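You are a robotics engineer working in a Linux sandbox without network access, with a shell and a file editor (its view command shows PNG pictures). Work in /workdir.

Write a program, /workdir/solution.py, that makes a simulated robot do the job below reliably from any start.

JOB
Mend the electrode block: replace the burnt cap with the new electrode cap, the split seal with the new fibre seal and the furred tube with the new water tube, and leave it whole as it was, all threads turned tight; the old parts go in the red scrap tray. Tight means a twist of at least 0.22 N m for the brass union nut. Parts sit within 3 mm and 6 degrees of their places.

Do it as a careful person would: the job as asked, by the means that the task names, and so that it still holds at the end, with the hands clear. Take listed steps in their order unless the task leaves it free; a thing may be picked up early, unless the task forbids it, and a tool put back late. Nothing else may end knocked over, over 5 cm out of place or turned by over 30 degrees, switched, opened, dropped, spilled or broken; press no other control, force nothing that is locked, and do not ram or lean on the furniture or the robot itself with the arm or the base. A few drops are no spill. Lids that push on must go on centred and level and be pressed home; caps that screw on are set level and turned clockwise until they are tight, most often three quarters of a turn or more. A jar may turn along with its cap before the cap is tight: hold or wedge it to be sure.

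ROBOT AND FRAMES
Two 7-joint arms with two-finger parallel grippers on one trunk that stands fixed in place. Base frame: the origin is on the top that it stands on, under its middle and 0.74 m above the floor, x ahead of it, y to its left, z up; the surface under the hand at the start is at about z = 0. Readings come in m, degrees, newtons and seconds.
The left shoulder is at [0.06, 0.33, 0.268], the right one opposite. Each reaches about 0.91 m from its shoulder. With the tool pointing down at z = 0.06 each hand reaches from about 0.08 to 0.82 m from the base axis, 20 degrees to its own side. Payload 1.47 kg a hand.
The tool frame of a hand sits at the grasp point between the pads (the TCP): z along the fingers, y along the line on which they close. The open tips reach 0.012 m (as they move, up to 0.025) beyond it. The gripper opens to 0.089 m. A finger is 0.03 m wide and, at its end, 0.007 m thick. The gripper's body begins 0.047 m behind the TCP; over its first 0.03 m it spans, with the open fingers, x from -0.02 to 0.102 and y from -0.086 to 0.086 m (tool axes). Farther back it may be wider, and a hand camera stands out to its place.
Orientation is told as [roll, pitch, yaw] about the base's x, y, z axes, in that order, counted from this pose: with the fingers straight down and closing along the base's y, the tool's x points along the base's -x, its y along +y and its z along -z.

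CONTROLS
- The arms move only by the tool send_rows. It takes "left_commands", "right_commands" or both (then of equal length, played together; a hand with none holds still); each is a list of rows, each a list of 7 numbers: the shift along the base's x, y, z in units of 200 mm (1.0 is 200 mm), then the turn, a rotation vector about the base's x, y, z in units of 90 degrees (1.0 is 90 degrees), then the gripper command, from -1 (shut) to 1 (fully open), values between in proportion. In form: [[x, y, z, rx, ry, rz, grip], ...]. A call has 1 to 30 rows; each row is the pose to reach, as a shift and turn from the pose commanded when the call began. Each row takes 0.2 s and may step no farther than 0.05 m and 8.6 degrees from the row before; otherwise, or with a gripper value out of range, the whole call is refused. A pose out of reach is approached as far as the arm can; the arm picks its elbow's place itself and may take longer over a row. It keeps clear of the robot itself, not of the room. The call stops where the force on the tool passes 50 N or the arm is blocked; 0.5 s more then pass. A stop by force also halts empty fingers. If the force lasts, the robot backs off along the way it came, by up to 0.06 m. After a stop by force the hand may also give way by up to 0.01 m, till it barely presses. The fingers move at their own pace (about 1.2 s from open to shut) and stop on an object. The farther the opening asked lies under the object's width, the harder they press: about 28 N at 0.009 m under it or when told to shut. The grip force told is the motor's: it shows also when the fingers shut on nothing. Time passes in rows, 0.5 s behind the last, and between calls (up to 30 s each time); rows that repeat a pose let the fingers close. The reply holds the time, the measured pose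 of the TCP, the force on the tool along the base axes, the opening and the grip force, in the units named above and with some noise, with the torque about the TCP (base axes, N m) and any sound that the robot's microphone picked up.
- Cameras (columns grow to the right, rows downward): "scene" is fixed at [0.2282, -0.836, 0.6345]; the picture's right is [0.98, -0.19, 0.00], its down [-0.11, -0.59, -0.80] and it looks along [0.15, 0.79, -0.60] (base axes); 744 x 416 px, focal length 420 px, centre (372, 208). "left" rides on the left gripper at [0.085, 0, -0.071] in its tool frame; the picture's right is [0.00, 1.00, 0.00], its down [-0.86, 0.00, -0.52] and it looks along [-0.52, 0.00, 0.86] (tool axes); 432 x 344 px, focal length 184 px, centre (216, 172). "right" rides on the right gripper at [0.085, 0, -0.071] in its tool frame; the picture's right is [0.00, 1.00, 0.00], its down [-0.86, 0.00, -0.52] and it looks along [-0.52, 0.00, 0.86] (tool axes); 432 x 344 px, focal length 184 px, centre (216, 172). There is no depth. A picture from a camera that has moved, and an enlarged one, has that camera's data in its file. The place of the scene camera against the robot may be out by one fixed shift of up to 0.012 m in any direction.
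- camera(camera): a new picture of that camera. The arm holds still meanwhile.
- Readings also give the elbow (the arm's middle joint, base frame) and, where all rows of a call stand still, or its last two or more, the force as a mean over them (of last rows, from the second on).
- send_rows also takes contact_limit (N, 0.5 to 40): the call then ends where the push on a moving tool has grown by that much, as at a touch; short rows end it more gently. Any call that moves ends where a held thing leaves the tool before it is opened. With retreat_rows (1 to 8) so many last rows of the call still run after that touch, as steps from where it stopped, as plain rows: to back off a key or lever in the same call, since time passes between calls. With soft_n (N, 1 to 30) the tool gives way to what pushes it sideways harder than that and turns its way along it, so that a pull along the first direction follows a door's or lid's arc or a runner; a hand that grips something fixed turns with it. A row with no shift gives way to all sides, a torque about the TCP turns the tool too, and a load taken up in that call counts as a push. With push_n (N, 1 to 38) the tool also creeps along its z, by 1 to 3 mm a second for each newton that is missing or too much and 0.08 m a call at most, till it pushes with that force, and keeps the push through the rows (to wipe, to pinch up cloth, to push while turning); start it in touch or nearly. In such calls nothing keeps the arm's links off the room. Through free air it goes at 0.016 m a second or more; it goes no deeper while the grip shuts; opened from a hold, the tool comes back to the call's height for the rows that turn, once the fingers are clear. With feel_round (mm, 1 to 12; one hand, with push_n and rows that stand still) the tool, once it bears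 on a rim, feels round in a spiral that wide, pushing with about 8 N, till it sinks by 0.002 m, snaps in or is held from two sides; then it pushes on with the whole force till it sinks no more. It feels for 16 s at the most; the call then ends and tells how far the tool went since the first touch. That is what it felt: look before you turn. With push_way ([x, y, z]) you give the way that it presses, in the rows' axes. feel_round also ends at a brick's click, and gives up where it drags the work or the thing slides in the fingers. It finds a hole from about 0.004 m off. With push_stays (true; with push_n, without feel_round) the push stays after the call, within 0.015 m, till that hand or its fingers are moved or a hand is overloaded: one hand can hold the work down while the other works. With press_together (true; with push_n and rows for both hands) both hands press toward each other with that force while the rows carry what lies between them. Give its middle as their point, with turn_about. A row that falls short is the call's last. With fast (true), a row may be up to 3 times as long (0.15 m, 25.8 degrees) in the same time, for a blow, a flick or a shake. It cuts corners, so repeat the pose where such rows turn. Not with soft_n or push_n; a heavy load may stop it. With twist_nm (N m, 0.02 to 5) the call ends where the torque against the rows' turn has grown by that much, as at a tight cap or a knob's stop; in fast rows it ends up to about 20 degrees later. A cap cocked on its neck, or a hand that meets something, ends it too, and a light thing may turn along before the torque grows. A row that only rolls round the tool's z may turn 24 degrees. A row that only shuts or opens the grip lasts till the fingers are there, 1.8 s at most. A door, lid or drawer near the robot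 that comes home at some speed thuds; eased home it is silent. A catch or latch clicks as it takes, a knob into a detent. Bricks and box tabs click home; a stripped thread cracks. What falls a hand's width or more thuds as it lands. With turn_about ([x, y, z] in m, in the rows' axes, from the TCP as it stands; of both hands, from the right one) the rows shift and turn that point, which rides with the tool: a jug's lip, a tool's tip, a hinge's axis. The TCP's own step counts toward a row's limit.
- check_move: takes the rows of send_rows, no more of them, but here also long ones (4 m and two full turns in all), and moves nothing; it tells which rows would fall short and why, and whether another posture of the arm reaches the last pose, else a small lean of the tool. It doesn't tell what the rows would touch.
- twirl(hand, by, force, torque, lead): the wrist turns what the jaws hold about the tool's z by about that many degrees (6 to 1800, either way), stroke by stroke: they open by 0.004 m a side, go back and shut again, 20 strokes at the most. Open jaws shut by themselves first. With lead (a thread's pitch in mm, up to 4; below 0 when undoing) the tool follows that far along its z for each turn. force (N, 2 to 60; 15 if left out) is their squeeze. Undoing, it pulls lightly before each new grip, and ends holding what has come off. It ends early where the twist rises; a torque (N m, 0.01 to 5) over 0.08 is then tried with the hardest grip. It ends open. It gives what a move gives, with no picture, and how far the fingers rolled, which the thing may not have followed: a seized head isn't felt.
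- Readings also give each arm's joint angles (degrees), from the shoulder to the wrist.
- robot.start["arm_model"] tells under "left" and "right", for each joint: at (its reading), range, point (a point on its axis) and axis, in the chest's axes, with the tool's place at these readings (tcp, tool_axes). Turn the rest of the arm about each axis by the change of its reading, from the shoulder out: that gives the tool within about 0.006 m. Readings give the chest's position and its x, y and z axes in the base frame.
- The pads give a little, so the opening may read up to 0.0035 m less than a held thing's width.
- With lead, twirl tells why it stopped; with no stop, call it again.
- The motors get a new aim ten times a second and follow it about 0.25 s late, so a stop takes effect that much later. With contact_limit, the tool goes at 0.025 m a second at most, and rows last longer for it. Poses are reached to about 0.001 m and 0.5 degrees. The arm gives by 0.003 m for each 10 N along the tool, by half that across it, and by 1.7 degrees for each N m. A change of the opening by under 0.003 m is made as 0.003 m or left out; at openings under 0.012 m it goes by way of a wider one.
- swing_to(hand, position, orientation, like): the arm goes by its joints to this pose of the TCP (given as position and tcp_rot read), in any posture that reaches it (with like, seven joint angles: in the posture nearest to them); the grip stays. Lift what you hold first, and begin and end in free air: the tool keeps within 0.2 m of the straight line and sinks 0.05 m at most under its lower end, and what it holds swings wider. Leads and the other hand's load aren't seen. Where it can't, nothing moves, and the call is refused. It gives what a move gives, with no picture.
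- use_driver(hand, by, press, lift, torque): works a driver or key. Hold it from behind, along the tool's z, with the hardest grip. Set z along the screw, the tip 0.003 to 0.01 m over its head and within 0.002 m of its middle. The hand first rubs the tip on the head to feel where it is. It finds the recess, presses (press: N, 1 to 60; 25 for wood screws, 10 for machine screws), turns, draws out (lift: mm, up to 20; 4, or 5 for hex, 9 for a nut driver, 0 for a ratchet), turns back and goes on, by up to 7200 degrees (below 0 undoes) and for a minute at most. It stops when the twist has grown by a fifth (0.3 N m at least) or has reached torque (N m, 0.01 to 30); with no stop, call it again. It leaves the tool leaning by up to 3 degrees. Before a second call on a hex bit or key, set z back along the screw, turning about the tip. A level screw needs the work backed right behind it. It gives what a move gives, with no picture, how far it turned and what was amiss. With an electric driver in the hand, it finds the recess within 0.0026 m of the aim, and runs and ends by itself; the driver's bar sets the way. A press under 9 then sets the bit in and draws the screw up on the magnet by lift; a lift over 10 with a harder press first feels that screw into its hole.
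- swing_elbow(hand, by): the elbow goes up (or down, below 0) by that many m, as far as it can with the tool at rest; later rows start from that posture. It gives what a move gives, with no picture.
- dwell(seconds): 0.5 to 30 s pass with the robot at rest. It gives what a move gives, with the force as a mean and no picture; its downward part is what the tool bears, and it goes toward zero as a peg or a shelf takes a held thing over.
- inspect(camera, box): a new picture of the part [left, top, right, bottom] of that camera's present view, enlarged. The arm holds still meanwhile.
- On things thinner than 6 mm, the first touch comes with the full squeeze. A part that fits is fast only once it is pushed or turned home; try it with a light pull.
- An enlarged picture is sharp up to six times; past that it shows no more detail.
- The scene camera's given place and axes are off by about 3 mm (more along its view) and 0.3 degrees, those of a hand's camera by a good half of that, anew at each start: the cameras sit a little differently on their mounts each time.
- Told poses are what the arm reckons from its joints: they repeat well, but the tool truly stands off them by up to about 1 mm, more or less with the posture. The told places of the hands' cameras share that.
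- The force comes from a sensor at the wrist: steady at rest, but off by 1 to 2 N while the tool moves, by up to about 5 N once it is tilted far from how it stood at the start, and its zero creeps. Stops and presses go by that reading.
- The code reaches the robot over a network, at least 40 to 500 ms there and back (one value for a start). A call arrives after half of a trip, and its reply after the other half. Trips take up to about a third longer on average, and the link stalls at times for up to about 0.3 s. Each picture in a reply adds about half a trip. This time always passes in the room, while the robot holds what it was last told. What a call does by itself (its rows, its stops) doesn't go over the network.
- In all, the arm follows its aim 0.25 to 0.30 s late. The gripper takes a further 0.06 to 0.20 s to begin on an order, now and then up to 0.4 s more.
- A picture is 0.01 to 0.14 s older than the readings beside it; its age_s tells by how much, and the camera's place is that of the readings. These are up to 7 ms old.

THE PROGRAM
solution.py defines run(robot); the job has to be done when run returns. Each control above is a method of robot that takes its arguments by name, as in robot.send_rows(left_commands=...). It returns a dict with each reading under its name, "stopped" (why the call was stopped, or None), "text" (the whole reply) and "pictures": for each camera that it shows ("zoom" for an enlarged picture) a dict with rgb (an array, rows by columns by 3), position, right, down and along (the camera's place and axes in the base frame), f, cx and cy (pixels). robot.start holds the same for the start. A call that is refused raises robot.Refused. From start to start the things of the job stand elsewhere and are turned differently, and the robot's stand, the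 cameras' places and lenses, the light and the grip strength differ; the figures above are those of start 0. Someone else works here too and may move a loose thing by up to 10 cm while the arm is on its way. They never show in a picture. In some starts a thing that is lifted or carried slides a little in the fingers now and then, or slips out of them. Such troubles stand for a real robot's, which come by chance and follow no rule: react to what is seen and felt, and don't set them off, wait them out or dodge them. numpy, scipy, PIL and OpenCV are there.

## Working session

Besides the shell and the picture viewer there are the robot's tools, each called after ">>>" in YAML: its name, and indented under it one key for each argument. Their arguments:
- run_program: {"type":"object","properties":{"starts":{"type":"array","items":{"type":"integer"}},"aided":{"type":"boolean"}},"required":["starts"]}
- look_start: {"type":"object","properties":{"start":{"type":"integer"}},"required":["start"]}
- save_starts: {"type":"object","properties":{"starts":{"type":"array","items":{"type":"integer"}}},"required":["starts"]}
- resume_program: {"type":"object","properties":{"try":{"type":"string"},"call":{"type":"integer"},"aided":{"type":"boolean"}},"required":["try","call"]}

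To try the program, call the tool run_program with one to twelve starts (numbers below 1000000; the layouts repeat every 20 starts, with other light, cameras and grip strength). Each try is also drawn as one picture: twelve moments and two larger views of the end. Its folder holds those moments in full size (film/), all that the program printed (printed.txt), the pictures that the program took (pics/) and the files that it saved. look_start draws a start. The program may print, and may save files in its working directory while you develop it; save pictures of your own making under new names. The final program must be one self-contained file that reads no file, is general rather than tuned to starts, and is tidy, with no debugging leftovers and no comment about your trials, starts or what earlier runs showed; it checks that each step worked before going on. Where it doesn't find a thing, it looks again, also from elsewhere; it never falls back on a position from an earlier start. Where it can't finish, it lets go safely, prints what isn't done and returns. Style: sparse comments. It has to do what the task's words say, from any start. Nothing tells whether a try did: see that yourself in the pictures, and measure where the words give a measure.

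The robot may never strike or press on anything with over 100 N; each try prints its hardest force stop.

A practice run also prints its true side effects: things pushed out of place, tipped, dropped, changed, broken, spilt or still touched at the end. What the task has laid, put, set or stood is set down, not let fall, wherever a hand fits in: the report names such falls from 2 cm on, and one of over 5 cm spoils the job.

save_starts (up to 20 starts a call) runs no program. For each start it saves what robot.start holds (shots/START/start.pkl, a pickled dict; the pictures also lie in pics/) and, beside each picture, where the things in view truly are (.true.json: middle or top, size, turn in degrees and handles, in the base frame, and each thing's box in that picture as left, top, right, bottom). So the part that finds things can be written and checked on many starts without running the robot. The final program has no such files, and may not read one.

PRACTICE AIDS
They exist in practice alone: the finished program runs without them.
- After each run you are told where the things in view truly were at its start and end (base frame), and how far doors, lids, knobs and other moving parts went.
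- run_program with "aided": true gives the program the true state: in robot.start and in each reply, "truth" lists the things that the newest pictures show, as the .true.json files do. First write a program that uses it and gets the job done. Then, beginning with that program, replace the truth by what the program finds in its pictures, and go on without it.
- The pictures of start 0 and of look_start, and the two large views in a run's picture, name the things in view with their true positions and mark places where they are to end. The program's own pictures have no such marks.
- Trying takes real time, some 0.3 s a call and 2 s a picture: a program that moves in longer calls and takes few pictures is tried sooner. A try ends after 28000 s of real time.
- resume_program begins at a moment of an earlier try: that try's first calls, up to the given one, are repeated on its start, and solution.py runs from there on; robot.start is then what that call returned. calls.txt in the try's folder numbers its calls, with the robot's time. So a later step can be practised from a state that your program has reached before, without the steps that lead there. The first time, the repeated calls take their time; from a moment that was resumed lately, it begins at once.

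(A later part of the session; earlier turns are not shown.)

View /workdir/tmp/a.png

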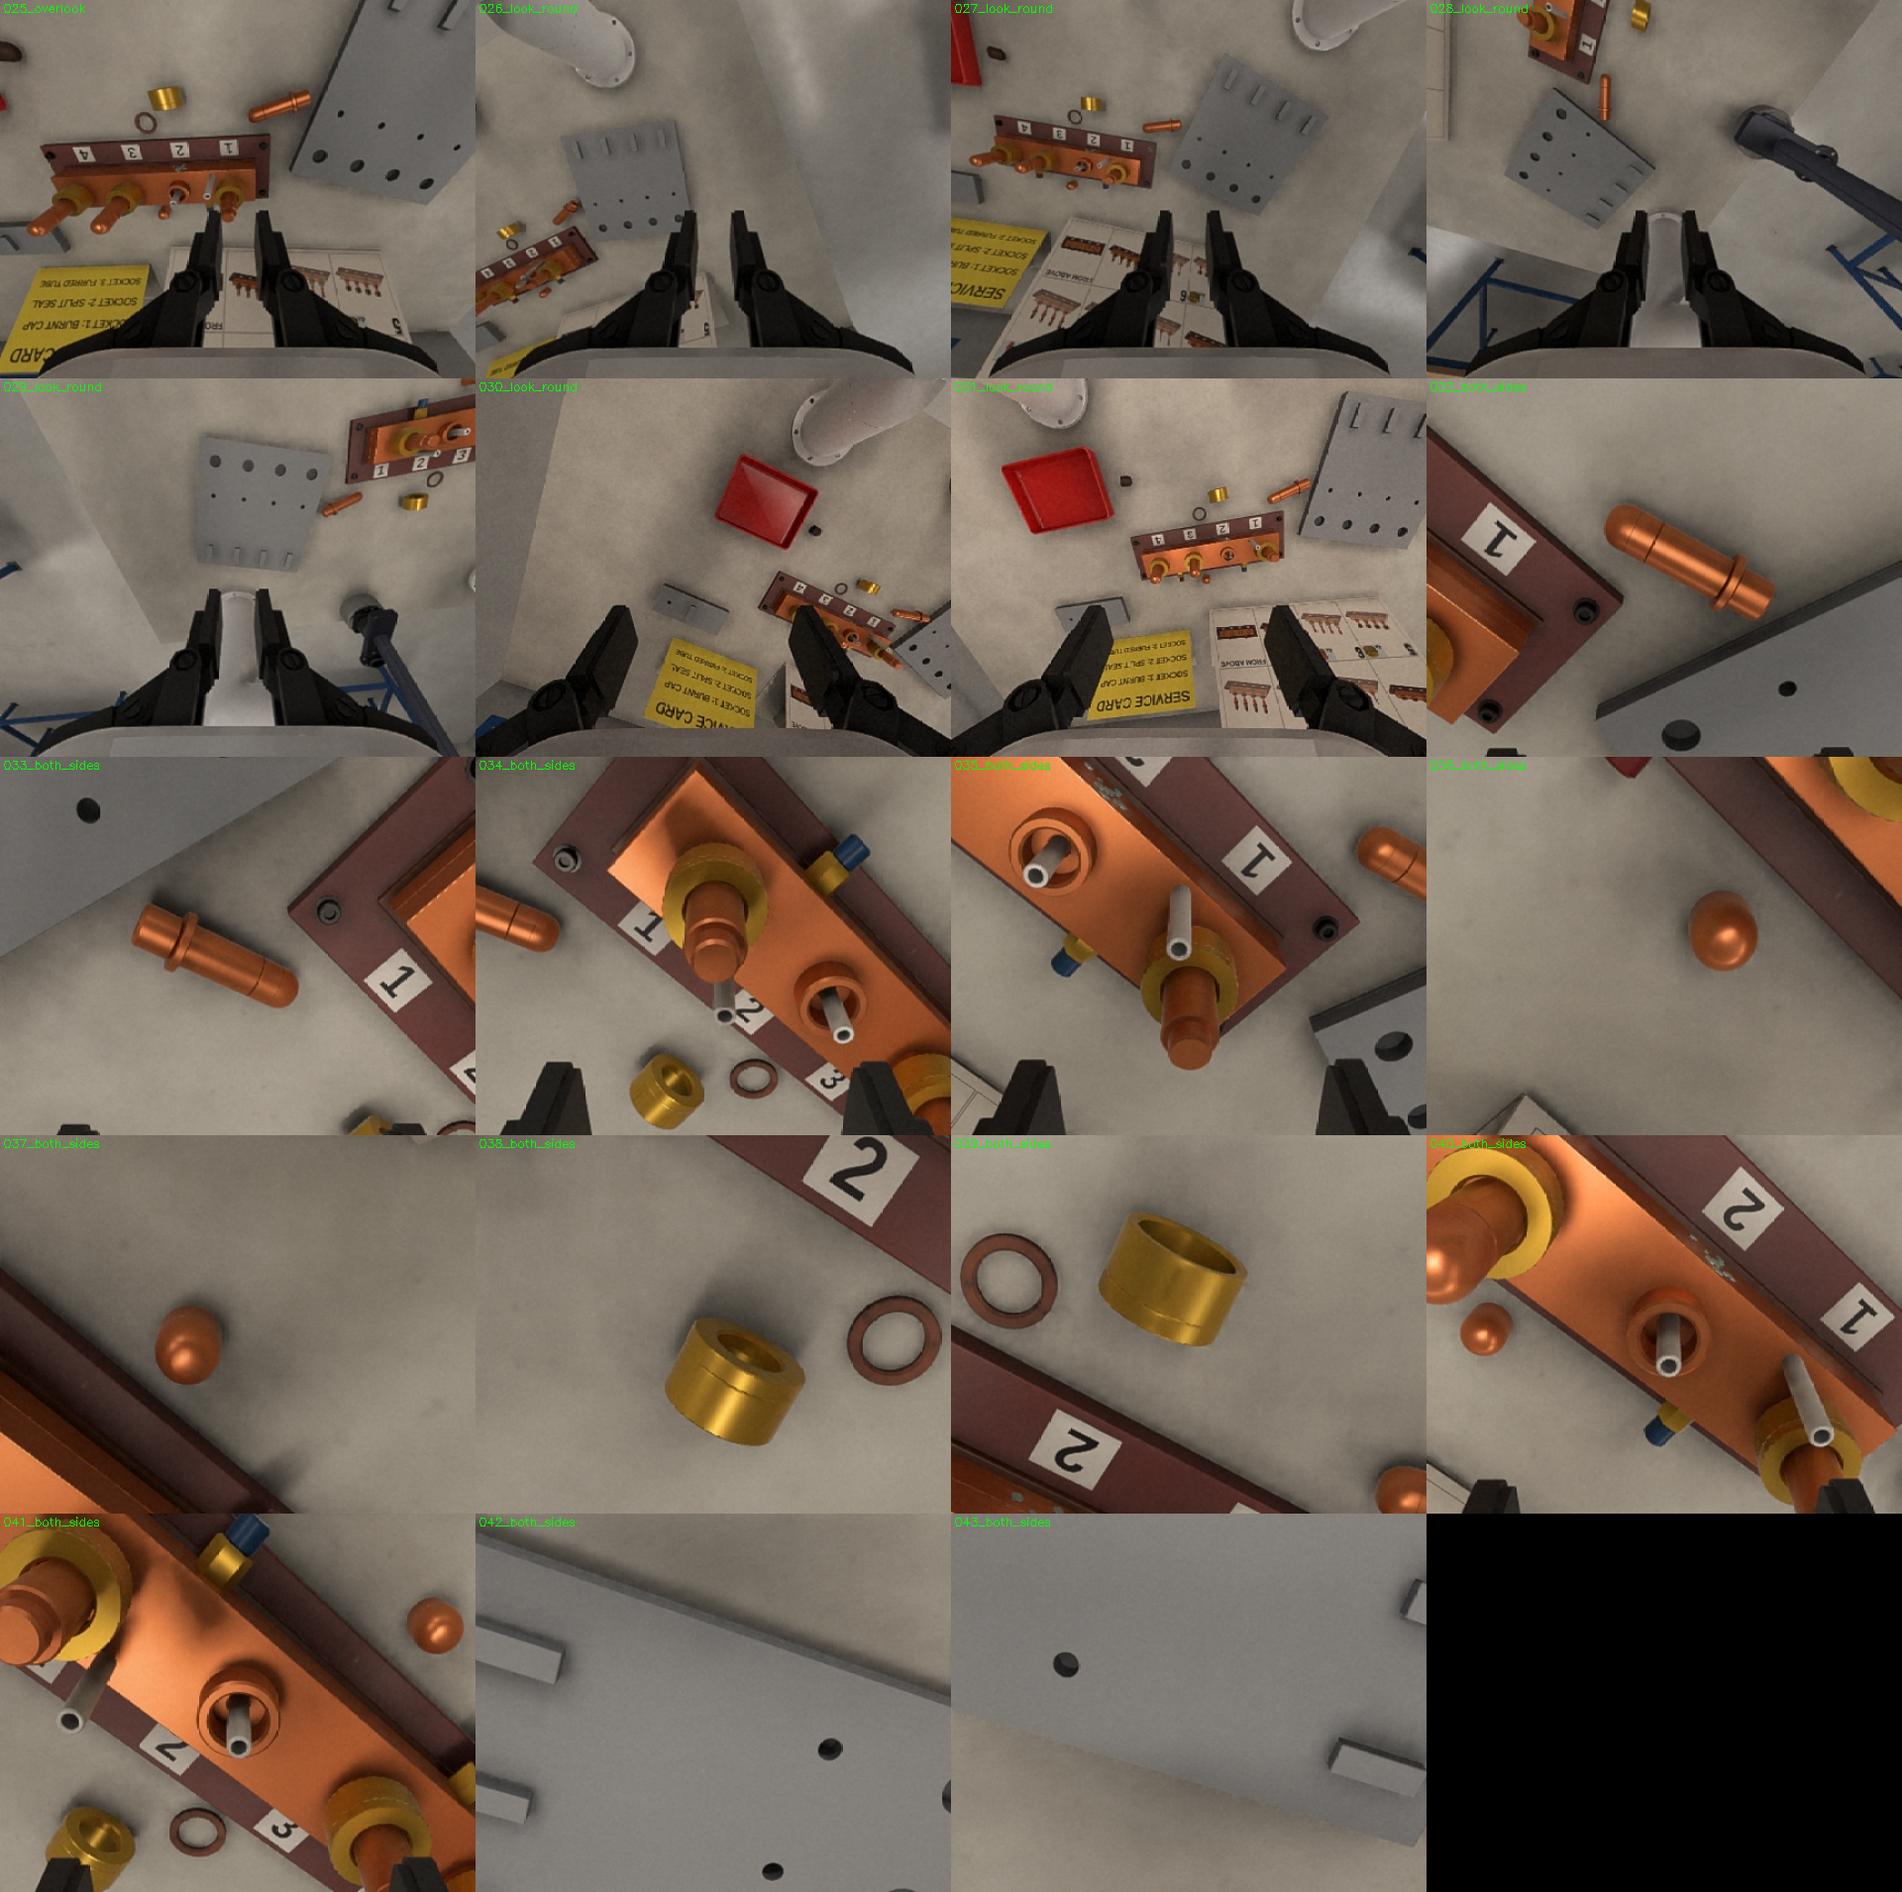

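```bash
cd /workdir && cat build.sh && wc -l src/* && cat src/p1_arm.py
```

```text
#!/bin/sh
# build.sh [dev]: joins the parts into solution.py
cd /workdir
if [ "$1" = dev ]; then cat src/p1_arm.py src/p2_fit.py src/p2_shapes.py src/p3_find.py src/p4_work.py src/p5_job.py $2 src/dev_hook.py > solution.py
else cat src/p1_arm.py src/p2_fit.py src/p2_shapes.py src/p3_find.py src/p4_work.py src/p5_job.py | grep -v '# dev$' > solution.py; fi
python -m pyflakes solution.py 2>/dev/null || python -m py_compile solution.py
  148 src/aided_job.py
   91 src/dev_base.py
   36 src/dev_hook.py
    9 src/dev_resume.py
  298 src/p1_arm.py
  245 src/p2_fit.py
   27 src/p2_shapes.py
  233 src/p3_find.py
  335 src/p4_work.py
  199 src/p5_job.py
 1621 total
"""Mends the electrode block: a new cap on socket 1, a new seal in 2 and a new tube in 3."""
from collections import namedtuple
from copy import copy
from itertools import chain, combinations, product

import cv2
import numpy as np
from scipy import ndimage
from scipy.spatial.transform import Rotation

UP = np.array([0.0, 0.0, 1.0])
DOWN = np.diag([-1.0, 1.0, -1.0])
STILL = np.zeros(3), np.zeros(3)
FULL_OPENING = 0.0888
NEAR, FAR = 0.225, 0.69

Blob = namedtuple("Blob", "middle length width heading")
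Fit = namedtuple("Fit", "origin axis quality")


class Trouble(Exception):
    """A step did not work."""


class Slipped(Trouble):
    """The fingers have lost their hold on the part."""


def unit(v):
    return v / np.linalg.norm(v, axis=-1, keepdims=True)


def wrap(degrees):
    return (degrees + 180) % 360 - 180


def heading(degrees):
    return np.array([np.cos(np.radians(degrees)), np.sin(np.radians(degrees)), 0.0])


def bearing(v):
    return np.degrees(np.arctan2(v[1], v[0]))


def at_height(p, z):
    return np.array([p[0], p[1], z])


def apart(a, b):
    return np.hypot(a[0] - b[0], a[1] - b[1])


def turned(vector):
    return Rotation.from_rotvec(vector).as_matrix()


def aligning(a, b):
    """The least turn that takes one direction into another."""
    normal = np.cross(a, b)
    return turned(normal * np.arctan2(np.linalg.norm(normal), a @ b) / max(np.linalg.norm(normal), 1e-9))


def attitude(yaw, pitch=0.0, roll=0.0):
    return Rotation.from_euler("xyz", [roll, pitch, yaw], degrees=True).as_matrix() @ DOWN


def angles(R):
    """Yaw, pitch and roll of a tool attitude."""
    return Rotation.from_matrix(R @ DOWN.T).as_euler("xyz", degrees=True)[::-1]


def tip_reach(opening):
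    """How far the fingertips stand beyond the TCP."""
    return np.interp(opening, [0, 0.008, 0.02, 0.03, 0.038, 0.046, 0.06, 0.075, FULL_OPENING],
                     [0.0244, 0.0252, 0.0254, 0.0252, 0.0244, 0.0235, 0.021, 0.0174, 0.0127])


class Arm:
    def __init__(self, robot, side):
        self.robot, self.side = robot, side
        self.sign = 1 if side == "left" else -1
        self.model = {k: np.array(v, float) for k, v in robot.start["arm_model"][side].items()}
        self.chest = np.array(robot.start["chest position"])
        self.shoulder = self.model["point"][0] + self.chest
        self.opening = FULL_OPENING
        self.held, self.grasp = None, None
        self.mount, self.sounds = np.zeros(6), []
        self.read(robot.start)
        self.first_view = View(robot.start["pictures"][side], self)

    def read(self, reply):
        def value(name):
            return np.array(reply[f"{self.side}_{name}"], float)
        self.p, self.R = value("position"), attitude(*value("tcp_rot")[::-1])
        self.force, self.torque = value("wrist_force"), value("wrist_torque")
        self.width, self.squeeze = float(value("gripper_width")), float(value("grip_force"))
        self.joints, self.elbow = value("joint angles"), value("elbow")
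        self.stop = reply["stopped"] or ""
        self.sounds += [line for line in reply["text"].splitlines() if line.startswith("heard")]

    def call(self, control, **arguments):
        try:
            self.read(getattr(self.robot, control)(**arguments))
        except self.robot.Refused as refusal:
            raise Trouble(f"the {self.side} arm refused a move ({refusal})") from None
        if self.held and ("left the tool" in self.stop or not self.grips(self.held)):
            part, self.held = self.held, None
            raise Slipped(f"the {part.name} slipped")

    def grips(self, part):
        return self.squeeze > 2 and -0.005 < self.width - part.width < 0.002

    def azimuth(self, p):
        return bearing(p - self.shoulder)

    def radius(self, p):
        return apart(p, self.shoulder)

    def wrist(self, p, yaw):
        """The last joint's angle for this yaw, with the elbow up; its range ends at 175 degrees."""
        return wrap(180 + self.sign * (yaw - self.azimuth(p)))

    def yaw(self, p, wrist):
        return self.azimuth(p) + self.sign * (wrist - 180)

    def straighten(self, within=0.1):
        """Raises an elbow that has wandered to one side, where it would meet the trunk."""
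        if abs((self.elbow - self.shoulder) @ heading(self.azimuth(self.p) + 90)) > within:
            self.call("swing_elbow", hand=self.side, by=0.2)

    def forward(self, joints):
        R, shift, axes, points = np.eye(3), np.zeros(3), [], []
        for axis, point, angle in zip(self.model["axis"], self.model["point"], np.radians(joints - self.model["at"])):
            axes.append(R @ axis)
            points.append(R @ point + shift)
            step = turned(unit(axis) * angle)
            shift, R = shift + R @ (point - step @ point), R @ step
        p = R @ self.model["tcp"] + shift
        jacobian = np.vstack([np.cross(axes, p - np.array(points)).T, np.transpose(axes)])
        return p + self.chest, R @ self.model["tool_axes"].T, jacobian

    def posture(self, p, R):
        """Joint angles with the elbow up, or None where these do not reach the pose."""
        joints = np.array([-self.sign * self.azimuth(p), 0, 0, 120, 0, 60, self.wrist(p, angles(R)[0])])
        free = [0, 1, 3, 4, 5, 6]
        for _ in range(60):
            here, axes, J = self.forward(joints)
            error = np.r_[p - here, Rotation.from_matrix(R @ axes.T).as_rotvec()]
            if np.linalg.norm(error) < 2e-4:
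                joints[6] = wrap(joints[6])
                low, high = self.model["range"].T
                return joints if np.all((joints > low + 1) & (joints < high - 1)) else None
            J = J[:, free]
            joints[free] += np.clip(np.degrees(J.T @ np.linalg.solve(J @ J.T + 1e-4 * np.eye(6), error)), -15, 15)
        return None

    def swing(self, p, R):
        """Goes by the joints to a pose high over the bench, in stages if it is far round, and ends with the elbow up."""
        if self.p[2] < 0.2:
            self.move(at_height(self.aloft(self.p), 0.22))
        poses = self.arc((self.p, self.R), (p, R))
        stages = int(abs(self.azimuth(p) - self.azimuth(self.p)) / 100) + 1
        for stage in range(1, stages + 1):
            p, R = poses[len(poses) * stage // stages - 1]
            like = self.posture(p, R)
            options = {} if like is None else {"like": like.tolist()}
            self.call("swing_to", hand=self.side, position=p.tolist(), orientation=angles(R)[::-1].tolist(), **options)

    def send(self, steps, **options):
        """Plays (shift in m, turn in degrees) steps, each counted from the present pose."""
        grip = float(np.clip(2 * self.opening / FULL_OPENING - 1, -1, 1))
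        rows = [[*map(float, np.divide(shift, 0.2)), *map(float, np.divide(turn, 90)), grip] for shift, turn in steps]
        self.call("send_rows", **{f"{self.side}_commands": rows}, **options)
        return bool(self.stop)

    def follow(self, poses, **options):
        """Runs through the poses and tells whether something stopped the arm."""
        for first in range(0, len(poses), 30):
            steps = [(p - self.p, Rotation.from_matrix(R @ self.R.T).as_rotvec(degrees=True))
                     for p, R in poses[first:first + 30]]
            if self.send(steps, **options):
                return True
        return False

    def line(self, start, end, step):
        (p0, R0), (p1, R1) = start, end
        turn = Rotation.from_matrix(R1 @ R0.T).as_rotvec()
        count = int(max(1, np.ceil(np.linalg.norm(p1 - p0) / step), np.ceil(np.degrees(np.linalg.norm(turn)) / 8)))
        return [(p0 + (p1 - p0) * t, turned(turn * t) @ R0) for t in np.arange(1, count + 1) / count]

    def move(self, p, R=None, step=0.03, **options):
        return self.follow(self.line((self.p, self.R), (p, self.R if R is None else R), step), **options)

    def arc(self, start, end):
        """Poses round the shoulder that keep the last joint within its range."""
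        def polar(p, R):
            yaw, pitch, roll = angles(R)
            return np.array([self.azimuth(p), self.radius(p), p[2], self.wrist(p, yaw), pitch, roll])

        def pose(v):
            p = at_height(self.shoulder + v[1] * heading(v[0]), v[2])
            return p, attitude(self.yaw(p, v[3]), v[4], v[5])
        a, b = polar(*start), polar(*end)
        d = b - a
        length = np.linalg.norm([np.radians(d[0]) * max(a[1], b[1]), d[1], d[2]])
        turn = np.linalg.norm([d[0] + self.sign * d[3], d[4], d[5]])
        count = int(max(1, np.ceil(length / 0.04), np.ceil(turn / 8)))
        return [pose(a + d * t) for t in np.arange(1, count + 1) / count]

    def lean(self, p):
        """The tilt that lets the tool reach a point close to its own base or far from it."""
        degrees = np.interp(self.radius(p), [0.09, NEAR, FAR, 0.82], [30, 0, 0, -30])
        return turned(heading(self.azimuth(p) + 90) * np.radians(degrees))

    def aloft(self, p):
        """The point over p from which the hand and its load pass above everything."""
        hang = self.rest()[0][2] if self.held else 0.0
        radius = np.clip(self.radius(p), NEAR - 0.025, FAR + 0.01)
        return at_height(self.shoulder + radius * heading(self.azimuth(p)), max(p[2], 0.152 + max(hang, 0.026)))

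    def rest(self):
        """In the tool's frame: the point on which the held part would be set down, and the way that is then up."""
        (origin, axis), shape = self.grasp, self.held.shape
        if abs(axis[2]) > 0.71:
            return (origin, axis) if axis[2] < 0 else (origin + axis * shape.high, -axis)
        up = unit(axis * axis[2] - UP)
        return origin + axis * shape.high / 2 - up * shape.radius, up

    def travel(self, p, R):
        """Goes to the pose over the top of everything."""
        here, rise, over = (self.p, self.R), (self.aloft(self.p), self.R), (self.aloft(p), R)
        if apart(p, self.p) < 0.02 and self.askew(R) < 17:
            stopped = self.move(p, R, 0.025)
        elif not self.held and self.p[2] > 0.25 and abs(self.azimuth(p) - self.azimuth(self.p)) > 45:
            stopped = self.swing_down(p, R)
        else:
            self.straighten()
            stopped = self.follow(self.line(here, rise, 0.025) + self.arc(rise, over) + self.line(over, (p, R), 0.03))
        if not stopped and not self.at(p, R):
            log('NOTE', 'short', self.p * 1000, p * 1000, self.joints)  # dev
            stopped = self.swing_down(p, R)
        if stopped or not self.at(p, R):
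            raise Trouble(f"the {self.side} arm did not get to {np.round(p, 3)}")
        self.straighten()

    def swing_down(self, p, R):
        over = self.aloft(p)
        self.swing(over + UP * max(0.23 - over[2], 0.04 if self.held else 0), R)
        return self.follow(self.line((self.p, self.R), (over, R), 0.03) + self.line((over, R), (p, R), 0.03))

    def at(self, p, R):
        return np.linalg.norm(self.p - p) < 0.006 and self.askew(R) < 3

    def askew(self, R):
        return np.degrees(Rotation.from_matrix(R @ self.R.T).magnitude())

    def settle(self, target, R, point=(0, 0, 0), within=0.0005):
        """Brings a point of the tool exactly to the target."""
        for _ in range(4):
            aim = R if self.askew(R) > 0.7 else self.R
            if aim is self.R and np.abs(target - self.p - aim @ point).max() < within:
                return
            self.move(target - aim @ point, aim)

    def feel(self, shift, limit=3.0, step=0.003):
        """Moves until something is touched and tells whether it was."""
        return self.move(self.p + shift, step=step, contact_limit=limit)

    def press(self, force, rows=8, **options):
        self.send([STILL] * rows, push_n=force, push_way=[0, 0, -1], **options)

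    def roll(self, degrees, rise=0.0, opening=None, **options):
        """Turns the tool about its own axis, counter-clockwise seen from above, once the jaws are set."""
        count, back = int(abs(degrees) / 23) + 1, -self.R[:, 2]
        steps = [(back * rise * t, back * degrees * t) for t in np.arange(1, count + 1) / count]
        if opening is not None:
            self.opening, steps = opening, [STILL] + steps
        return self.send(steps, **options)

    def roll_to(self, wrist, **options):
        return self.roll(self.sign * (wrist - self.joints[6]), **options)

    def jaws(self, opening):
        self.opening = opening
        self.send([STILL])

    def look(self, point=None, radius=0.03):
        """A wide picture, or an enlarged one of what lies within the radius of a point."""
        if point is None:
            return View(self.robot.camera(camera=self.side)["pictures"][self.side], self, self.first_view.white)
        view = self.first_view
        p, R, _ = view.hand
        point = p + R @ self.R.T @ (point - self.p)
        size = np.array(view.rgb.shape[1::-1])
        half = size * np.clip(view.f * radius / ((point - view.eye) @ view.axes[2]) / size[1], 1 / 12, 1 / 2)
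        middle = np.clip(view.project(point), half, size - half)
        box = np.round(np.r_[middle - half, middle + half]).astype(int).tolist()
        return View(self.robot.inspect(camera=self.side, box=box)["pictures"]["zoom"], self, view.white)
```

```bash
cd /workdir && cat src/p2_fit.py src/p2_shapes.py
```

```text
BLURS = 0.0005, 0.0003, 0.00018, 0.00012


class Shape:
    """A turned part, or a stack of them, given by counter-clockwise outlines of (radius, height) corners in mm.

    A corner with a third entry draws no edge of its own. Screens only hide what is behind them.
    """
    CELL = 0.0001

    def __init__(self, outlines, screens=()):
        self.rings = np.array([c for o in outlines for c in o if len(c) == 2 and c[0] > 0]) / 1000
        solids = [np.array([c[:2] for c in o], float) for o in (*outlines, *screens)]
        walls = []
        for outline in solids[:len(outlines)]:
            for a, b in zip(outline, outline[1:]):
                count = round(np.linalg.norm(b - a) / 0.8) or 1
                if b[1] > a[1]:
                    walls += [[*(a + (b - a) * (k + 0.5) / count) / 1000, *unit(b - a)[::-1] * [1, -1]] for k in range(count)]
        self.walls = np.reshape(walls, (-1, 4))
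        corners = np.vstack(solids) / 1000
        self.low, self.high, self.radius = corners[:, 1].min(), corners[:, 1].max(), corners[:, 0].max()
        solid = np.zeros((int((self.high - self.low) / self.CELL) + 9, int(self.radius / self.CELL) + 5), np.uint8)
        for s in solids:
            cv2.fillPoly(solid, [np.round((s / 1000 - [0, self.low]) / self.CELL + [0, 4]).astype(np.int32)], 1)
        self.solid = cv2.erode(solid, np.ones((5, 5), np.uint8)).astype(bool)
        cloud = np.random.default_rng(0).uniform([-self.radius, -self.radius, self.low], [self.radius, self.radius, self.high], (1500, 3))
        self.cloud = cloud[self.inside(cloud)]

    def body(self, origin, axis):
        """Points all through the part."""
        return origin + self.cloud @ aligning(UP, axis + [1e-6, 0, 0]).T

    def depth(self, axis):
        """How far the part reaches below its middle."""
        return abs(axis[2]) * self.high / 2 + np.hypot(*axis[:2]) * self.radius

    def inside(self, local):
        column = np.hypot(local[..., 0], local[..., 1]) / self.CELL
        row = (local[..., 2] - self.low) / self.CELL + 4
        return self.solid[np.clip(np.round(row).astype(int), 0, len(self.solid) - 1),
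                          np.clip(np.round(column).astype(int), 0, self.solid.shape[1] - 1)]

    def contour(self, origin, axis, eye):
        """The edge points that can be seen from the eye, each with the normal of its plane of sight."""
        across = eye - origin - (eye - origin) @ axis * axis + 1e-9 * np.cross(axis, [0.6, 0.8, 0.0])
        frame = np.array([unit(across), np.cross(axis, unit(across)), axis])
        eye = frame @ (eye - origin)
        points, normals = [], []
        for r, h in self.rings:
            a = np.linspace(0, 2 * np.pi, max(24, int(2 * np.pi * r / 0.0008)), endpoint=False)
            ring = np.c_[r * np.cos(a), r * np.sin(a), np.full_like(a, h)]
            points.append(ring)
            normals.append(unit(np.cross(np.c_[-np.sin(a), np.cos(a), 0 * a], eye - ring)))
        r, h, outward, upward = self.walls.T
        cosine = (r - upward / outward * (eye[2] - h)) / eye[0]
        r, h, outward, upward, cosine = (v[np.abs(cosine) < 1] for v in (r, h, outward, upward, cosine))
        for side in (-1, 1):
            out = np.c_[cosine, side * np.sqrt(1 - cosine ** 2), 0 * r]
            points.append(out * r[:, None] + np.outer(h, UP))
            normals.append(out * outward[:, None] + np.outer(upward, UP))
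        points, normals = np.vstack(points), np.vstack(normals)
        ray = points[:, None] + unit(eye - points)[:, None] * np.geomspace(0.0003, 0.09, 70)[:, None]
        seen = ~self.inside(ray).any(axis=1)
        return origin + points[seen] @ frame, normals[seen] @ frame


class View:
    """A picture with its camera; that of a hand also knows where the fingers are."""

    def __init__(self, picture, arm=None, white=None):
        self.rgb = picture["rgb"]
        self.eye = np.array(picture["position"], float)
        self.axes = Rotation.from_matrix(np.array([picture[k] for k in ("right", "down", "along")])).as_matrix()
        self.f, self.centre = picture["f"], np.array([picture["cx"], picture["cy"]]) - 0.5
        self.hand, self.earlier = arm and (arm.p, arm.R, arm.width), None
        if arm:
            self.eye = self.eye + arm.R @ arm.mount[:3]
            self.axes = self.axes @ turned(arm.R @ arm.mount[3:]).T
        self.smooth = cv2.GaussianBlur(self.rgb.astype(np.float32), (0, 0), 0.7)
        self.white = self.table_colour() if white is None else white
        self.hsv = cv2.cvtColor(self.smooth / self.white, cv2.COLOR_RGB2HSV)
        self.tones = self.smooth @ np.array([[0.33, 1.0, 0.45], [0.33, -1.0, 0.45], [0.33, 0.0, -0.9]], np.float32)

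    def table_colour(self):
        upper = self.smooth[:len(self.smooth) * 3 // 5].reshape(-1, 3)
        grey = (np.ptp(upper, axis=1) < 0.3 * upper.max(axis=1)) & (upper.max(axis=1) > 50)
        return np.median(upper[grey], axis=0)

    def project(self, points):
        local = (points - self.eye) @ self.axes.T
        return self.centre + self.f * local[..., :2] / np.maximum(local[..., 2:], 1e-4)

    def ground(self, pixels, z):
        """Where the rays through these pixels meet the level plane at z."""
        rays = ((pixels - self.centre) / self.f) @ self.axes[:2] + self.axes[2]
        return self.eye + rays * ((z - self.eye[2]) / np.minimum(rays[..., 2:], -1e-3))

    def shows(self, points, margin=3):
        pixels = self.project(points)
        shown = np.all((pixels > margin) & (pixels < np.array(self.rgb.shape[1::-1]) - 1 - margin), axis=-1)
        if self.hand:
            p, R, width = self.hand
            local, eye = (points - p) @ R, (self.eye - p) @ R
            for x in (0.015, 0.008, 0.0, -0.015):
                share = (x - eye[0]) / np.minimum(local[..., 0] - eye[0], -1e-6)
                y, z = (eye[k] + share * (local[..., k] - eye[k]) for k in (1, 2))
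                back = tip_reach(width) - z
                shown &= ~((share < 0.985) & (back > 0) & (np.abs(y) > width / 2 + 0.0002)
                           & (np.abs(y) < width / 2 + 0.009 + 0.75 * back))
            shown &= (local[..., 2] - eye[2]) > 0.3 * (eye[0] - local[..., 0])
        return shown

    def sample(self, image, pixels):
        pixels = pixels.astype(np.float32)
        return cv2.remap(image, pixels[..., 0], pixels[..., 1], cv2.INTER_LINEAR, borderMode=cv2.BORDER_REPLICATE)

    def colours(self, points):
        columns, rows = np.clip(np.round(self.project(points)).astype(int), 0, np.array(self.rgb.shape[1::-1]) - 1).T
        return self.hsv[rows, columns]

    def share(self, colour, points):
        """How many of the points that can be seen have this colour."""
        points = points[self.shows(points)]
        return colour(self.colours(points)).mean() if len(points) else 0.0

    def changed(self):
        """Where the picture differs from the earlier one from the same place."""
        near = np.ones((3, 3))
        old = self.earlier.smooth
        beyond = np.maximum(self.smooth - cv2.dilate(old, near), cv2.erode(old, near) - self.smooth)
        return beyond.max(axis=2) > 4 + 0.06 * old.mean(axis=2)

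    def blobs(self, mask, z):
        """The patches of a mask that lie wholly in the picture, laid onto the level plane at z."""
        found = []
        for outline in cv2.findContours(mask.astype(np.uint8), cv2.RETR_EXTERNAL, cv2.CHAIN_APPROX_NONE)[0]:
            outline = outline[:, 0]
            if outline.min() < 1 or np.any(outline.max(axis=0) > np.array(mask.shape[::-1]) - 2):
                continue
            ground = self.ground(outline, z)
            middle, (a, b), angle = cv2.minAreaRect(ground[:, :2].astype(np.float32))
            pixel = (ground[0] - self.eye) @ self.axes[2] / self.f
            if apart(middle, self.eye) < 1.6 * (self.eye[2] - z):
                found.append(Blob(at_height(middle, z), max(a, b) + pixel, min(a, b) + pixel, angle + 90 * (a < b)))
        return found

    def edges(self, points, normals, offsets):
        """How strong an edge lies at each offset along each point's normal, from 0 to 1."""
        along = unit(np.cross(normals, points - self.eye))
        lines = points[:, None] + normals[:, None] * offsets[:, None]
        pixel = np.linalg.norm(points.mean(axis=0) - self.eye) / self.f
        profile = np.mean([self.sample(self.tones, self.project(lines + along[:, None] * s * pixel))
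                           for s in (-2.4, -1.2, 0, 1.2, 2.4)], axis=0)
        pitch = (offsets[1] - offsets[0]) / pixel
        slope = ndimage.gaussian_filter1d(profile, max(0.8 / pitch, 0.6), axis=1, order=1, mode="nearest") / pitch
        light = ndimage.uniform_filter1d(profile[..., 0], 31, axis=1, mode="nearest")
        return np.linalg.norm(slope, axis=2) / (light + 14)


def freedoms(shifts=(), turns=(), pivot=(0, 0, 0)):
    """Ways in which a thing may be off, each as large as is likely: rows of a shift and a turn about the origin."""
    return np.array([np.r_[s, 0, 0, 0] for s in shifts] + [np.r_[np.cross(pivot, t), t] for t in turns])


class Sighting:
    """A shape as it is expected in a view; what lies under the floor is hidden."""
    STEP = 0.00008

    def __init__(self, shape, view, origin, axis, ways, floor=-1.0):
        self.shape, self.view, self.origin, self.axis, self.ways, self.floor = shape, view, origin, axis, ways, floor

    def pose(self, amounts):
        shift, turn = np.split(amounts @ self.ways, 2)
        return self.origin + shift + np.cross(turn, self.origin), turned(turn) @ self.axis

    def measure(self, amounts, reach):
        """Edge strengths across the expected contour, and how the contour moves with the amounts."""
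        points, normals = self.shape.contour(*self.pose(amounts), self.view.eye)
        shown = self.view.shows(points) & (points[:, 2] > self.floor)
        points, normals = points[shown], normals[shown]
        if len(points) < 20:
            raise Trouble("a part is out of view")
        offsets = np.arange(-reach, reach + 1e-6, self.STEP)
        return self.view.edges(points, normals, offsets), offsets, np.c_[normals, np.cross(points, normals)] @ self.ways.T

    def likeness(self, amounts, colour):
        """For each row of amounts, how well the shape meets the edges and the colour in the view."""
        view, (shift, turn) = self.view, np.split((amounts @ self.ways)[:, None], 2, axis=2)
        points, normals = self.shape.contour(self.origin, self.axis, view.eye)
        every = len(points) // 90 + 1

        def seen(image, points):
            return view.sample(image, view.project(points + shift + np.cross(turn, points)))
        a, b = (seen(view.tones, points[::every] + normals[::every] * side) for side in (-0.0012, 0.0012))
        contrast = np.linalg.norm(a - b, axis=2) / ((a + b)[..., 0] / 2 + 14)
        tint = colour(seen(view.hsv, self.shape.body(self.origin, self.axis)[:40]))
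        return np.mean(contrast / (contrast + 0.12), axis=1) + 0.4 * tint.mean(axis=1)


def search(sighting, span, count):
    """The amounts, within the span and for the first so many ways, at which most edges are met."""
    amounts = np.zeros(len(sighting.ways))
    strength, offsets, moves = sighting.measure(amounts, span * np.sqrt(count) + 0.001)
    sizes = np.abs(moves[:, :count]).max(axis=0)
    strength = strength / (strength + 0.05)
    steps = np.arange(-span, span + 1e-6, max(0.0003, span / (40 if count < 3 else 12)))
    strength = ndimage.gaussian_filter1d(ndimage.maximum_filter1d(strength, 3, axis=1), 2, axis=1)
    grid = np.stack(np.meshgrid(*[steps] * count), axis=-1).reshape(-1, count) / sizes
    index = np.round((grid @ moves[:, :count].T - offsets[0]) / Sighting.STEP).astype(int)
    scores = strength[np.arange(len(moves)), np.clip(index, 0, len(offsets) - 1)].mean(axis=1)
    amounts[:count] = grid[np.argmax(scores)]
    return amounts


def refine(sightings, amounts, blurs=BLURS):
    """Pulls the contours onto the nearest edges; also gives the share of the contour that lies on edges."""
    for blur in blurs:
        strength, offsets, moves = zip(*(s.measure(amounts, 0.0016) for s in sightings))
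        strength, offsets, moves = np.vstack(strength), offsets[0], np.vstack(moves)
        before, here, after = strength[:, :-2], strength[:, 1:-1], strength[:, 2:]
        peaks = (here > before) & (here >= after)
        places = offsets[1:-1] + Sighting.STEP * peaks * (before - after) / np.minimum(2 * (before + after - 2 * here), -1e-9)
        worth = peaks * here ** 2 / (here ** 2 + 0.035 ** 2)
        change = np.zeros_like(amounts)
        for _ in range(12):
            weights = worth * np.exp(-0.5 * ((places - (moves @ change)[:, None]) / blur) ** 2)
            weights /= weights.sum(axis=1, keepdims=True) + 0.3
            trust = weights.sum(axis=1)
            noise = (4 * blur) ** 2
            change = np.linalg.solve((moves.T * trust) @ moves / noise + np.eye(len(amounts)),
                                     moves.T @ (weights * places).sum(axis=1) / noise - amounts)
        amounts = amounts + change
    return amounts, float(np.mean(trust > 0.4))


def locate(shape, views, origin, axis, floor=-1.0, lift=0.0003):
    """Fits a shape that rests within some millimetres of this pose."""
    ways = freedoms(np.diag([0.01, 0.01, lift]), [0.05 * UP], origin + axis * shape.high / 2)
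    sightings = [Sighting(shape, view, origin, axis, ways, floor) for view in views]
    amounts, quality = refine(sightings, np.mean([search(s, 0.008, 2) for s in sightings], axis=0))
    log('locate', sightings[0].pose(amounts)[0] * 1000, 'off', (sightings[0].pose(amounts)[0] - origin) * 1000, 'q', round(quality, 2))  # dev
    return Fit(*sightings[0].pose(amounts), quality)


def raised(outline, height):
    return [(c[0], c[1] + height, *c[2:]) for c in outline]


DOME = [(2.7 + 7.05 * np.cos(a), 13 + 9 * np.sin(a), 0) for a in np.radians(np.arange(0, 91, 2))]
CAP_OUTLINE = [(7, 0), (10, 0), (10, 8.8, 0), (9.75, 9), *DOME, (0, 22), (0, 9), (7, 9, 0)]
SHANK_OUTLINE = [(6, 0), (8.6, 0, 0), (9.4, 0.8), (9.4, 18, 0), (13.2, 18, 0), (14, 18.8), (14, 21.2), (13.2, 22),
                 (10, 22), (10, 57.2), (9.2, 58, 0), (0, 58), (0, 40), (6, 40, 0)]
NUT_OUTLINE = [(16.2, 0), (19, 0), (19, 16, 0), (18.6, 22), (11.8, 22), (10.8, 20.8), (10.8, 17), (16.2, 17, 0)]
SEAL_OUTLINE = [(11.2, 0), (14.2, 0), (15, 0.8), (15, 3.2), (14.2, 4), (11.2, 4), (10.3, 3.1), (10.3, 0.9)]
TUBE_OUTLINE = [(2.5, 0), (4, 0), (4, 52), (2.5, 52)]

# Grip is where the fingertips end over the underside, seat the underside's height in the block, and entry
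# the height over the seat at which the part is still clear.
Kind = namedtuple("Kind", "shape width grip squeeze seat entry reversible", defaults=[False])
CAP = Kind(Shape([CAP_OUTLINE]), 0.02, 0.002, 0.0, 0.106, 0.012)
SHANK = Kind(Shape([SHANK_OUTLINE, raised(CAP_OUTLINE, 58)]), 0.02, 0.0346, 0.0, 0.048, 0.037)
NUT = Kind(Shape([NUT_OUTLINE]), 0.038, 0.01, 0.0, 0.054, 0.07)
SEAL = Kind(Shape([SEAL_OUTLINE]), 0.03, -0.001, 0.025, 0.062, 0.023, True)
TUBE = Kind(Shape([TUBE_OUTLINE]), 0.008, 0.038, 0.0, 0.03, 0.038, True)
THREAD_LENGTH, THREAD_PITCH = 0.0065, 0.002

HOLE = Shape([[(11, 0, 0), (10.25, 0), (10.25, -1, 0)]], screens=[[(10.25, 0), (10.25, -1), (14, -1), (14, 0)]])
ELECTRODE = Shape([raised(NUT_OUTLINE, 54), raised(SHANK_OUTLINE, 48), raised(CAP_OUTLINE, 106)],
                  screens=[[(0, 46), (15, 46), (15, 66), (0, 66)]])
```

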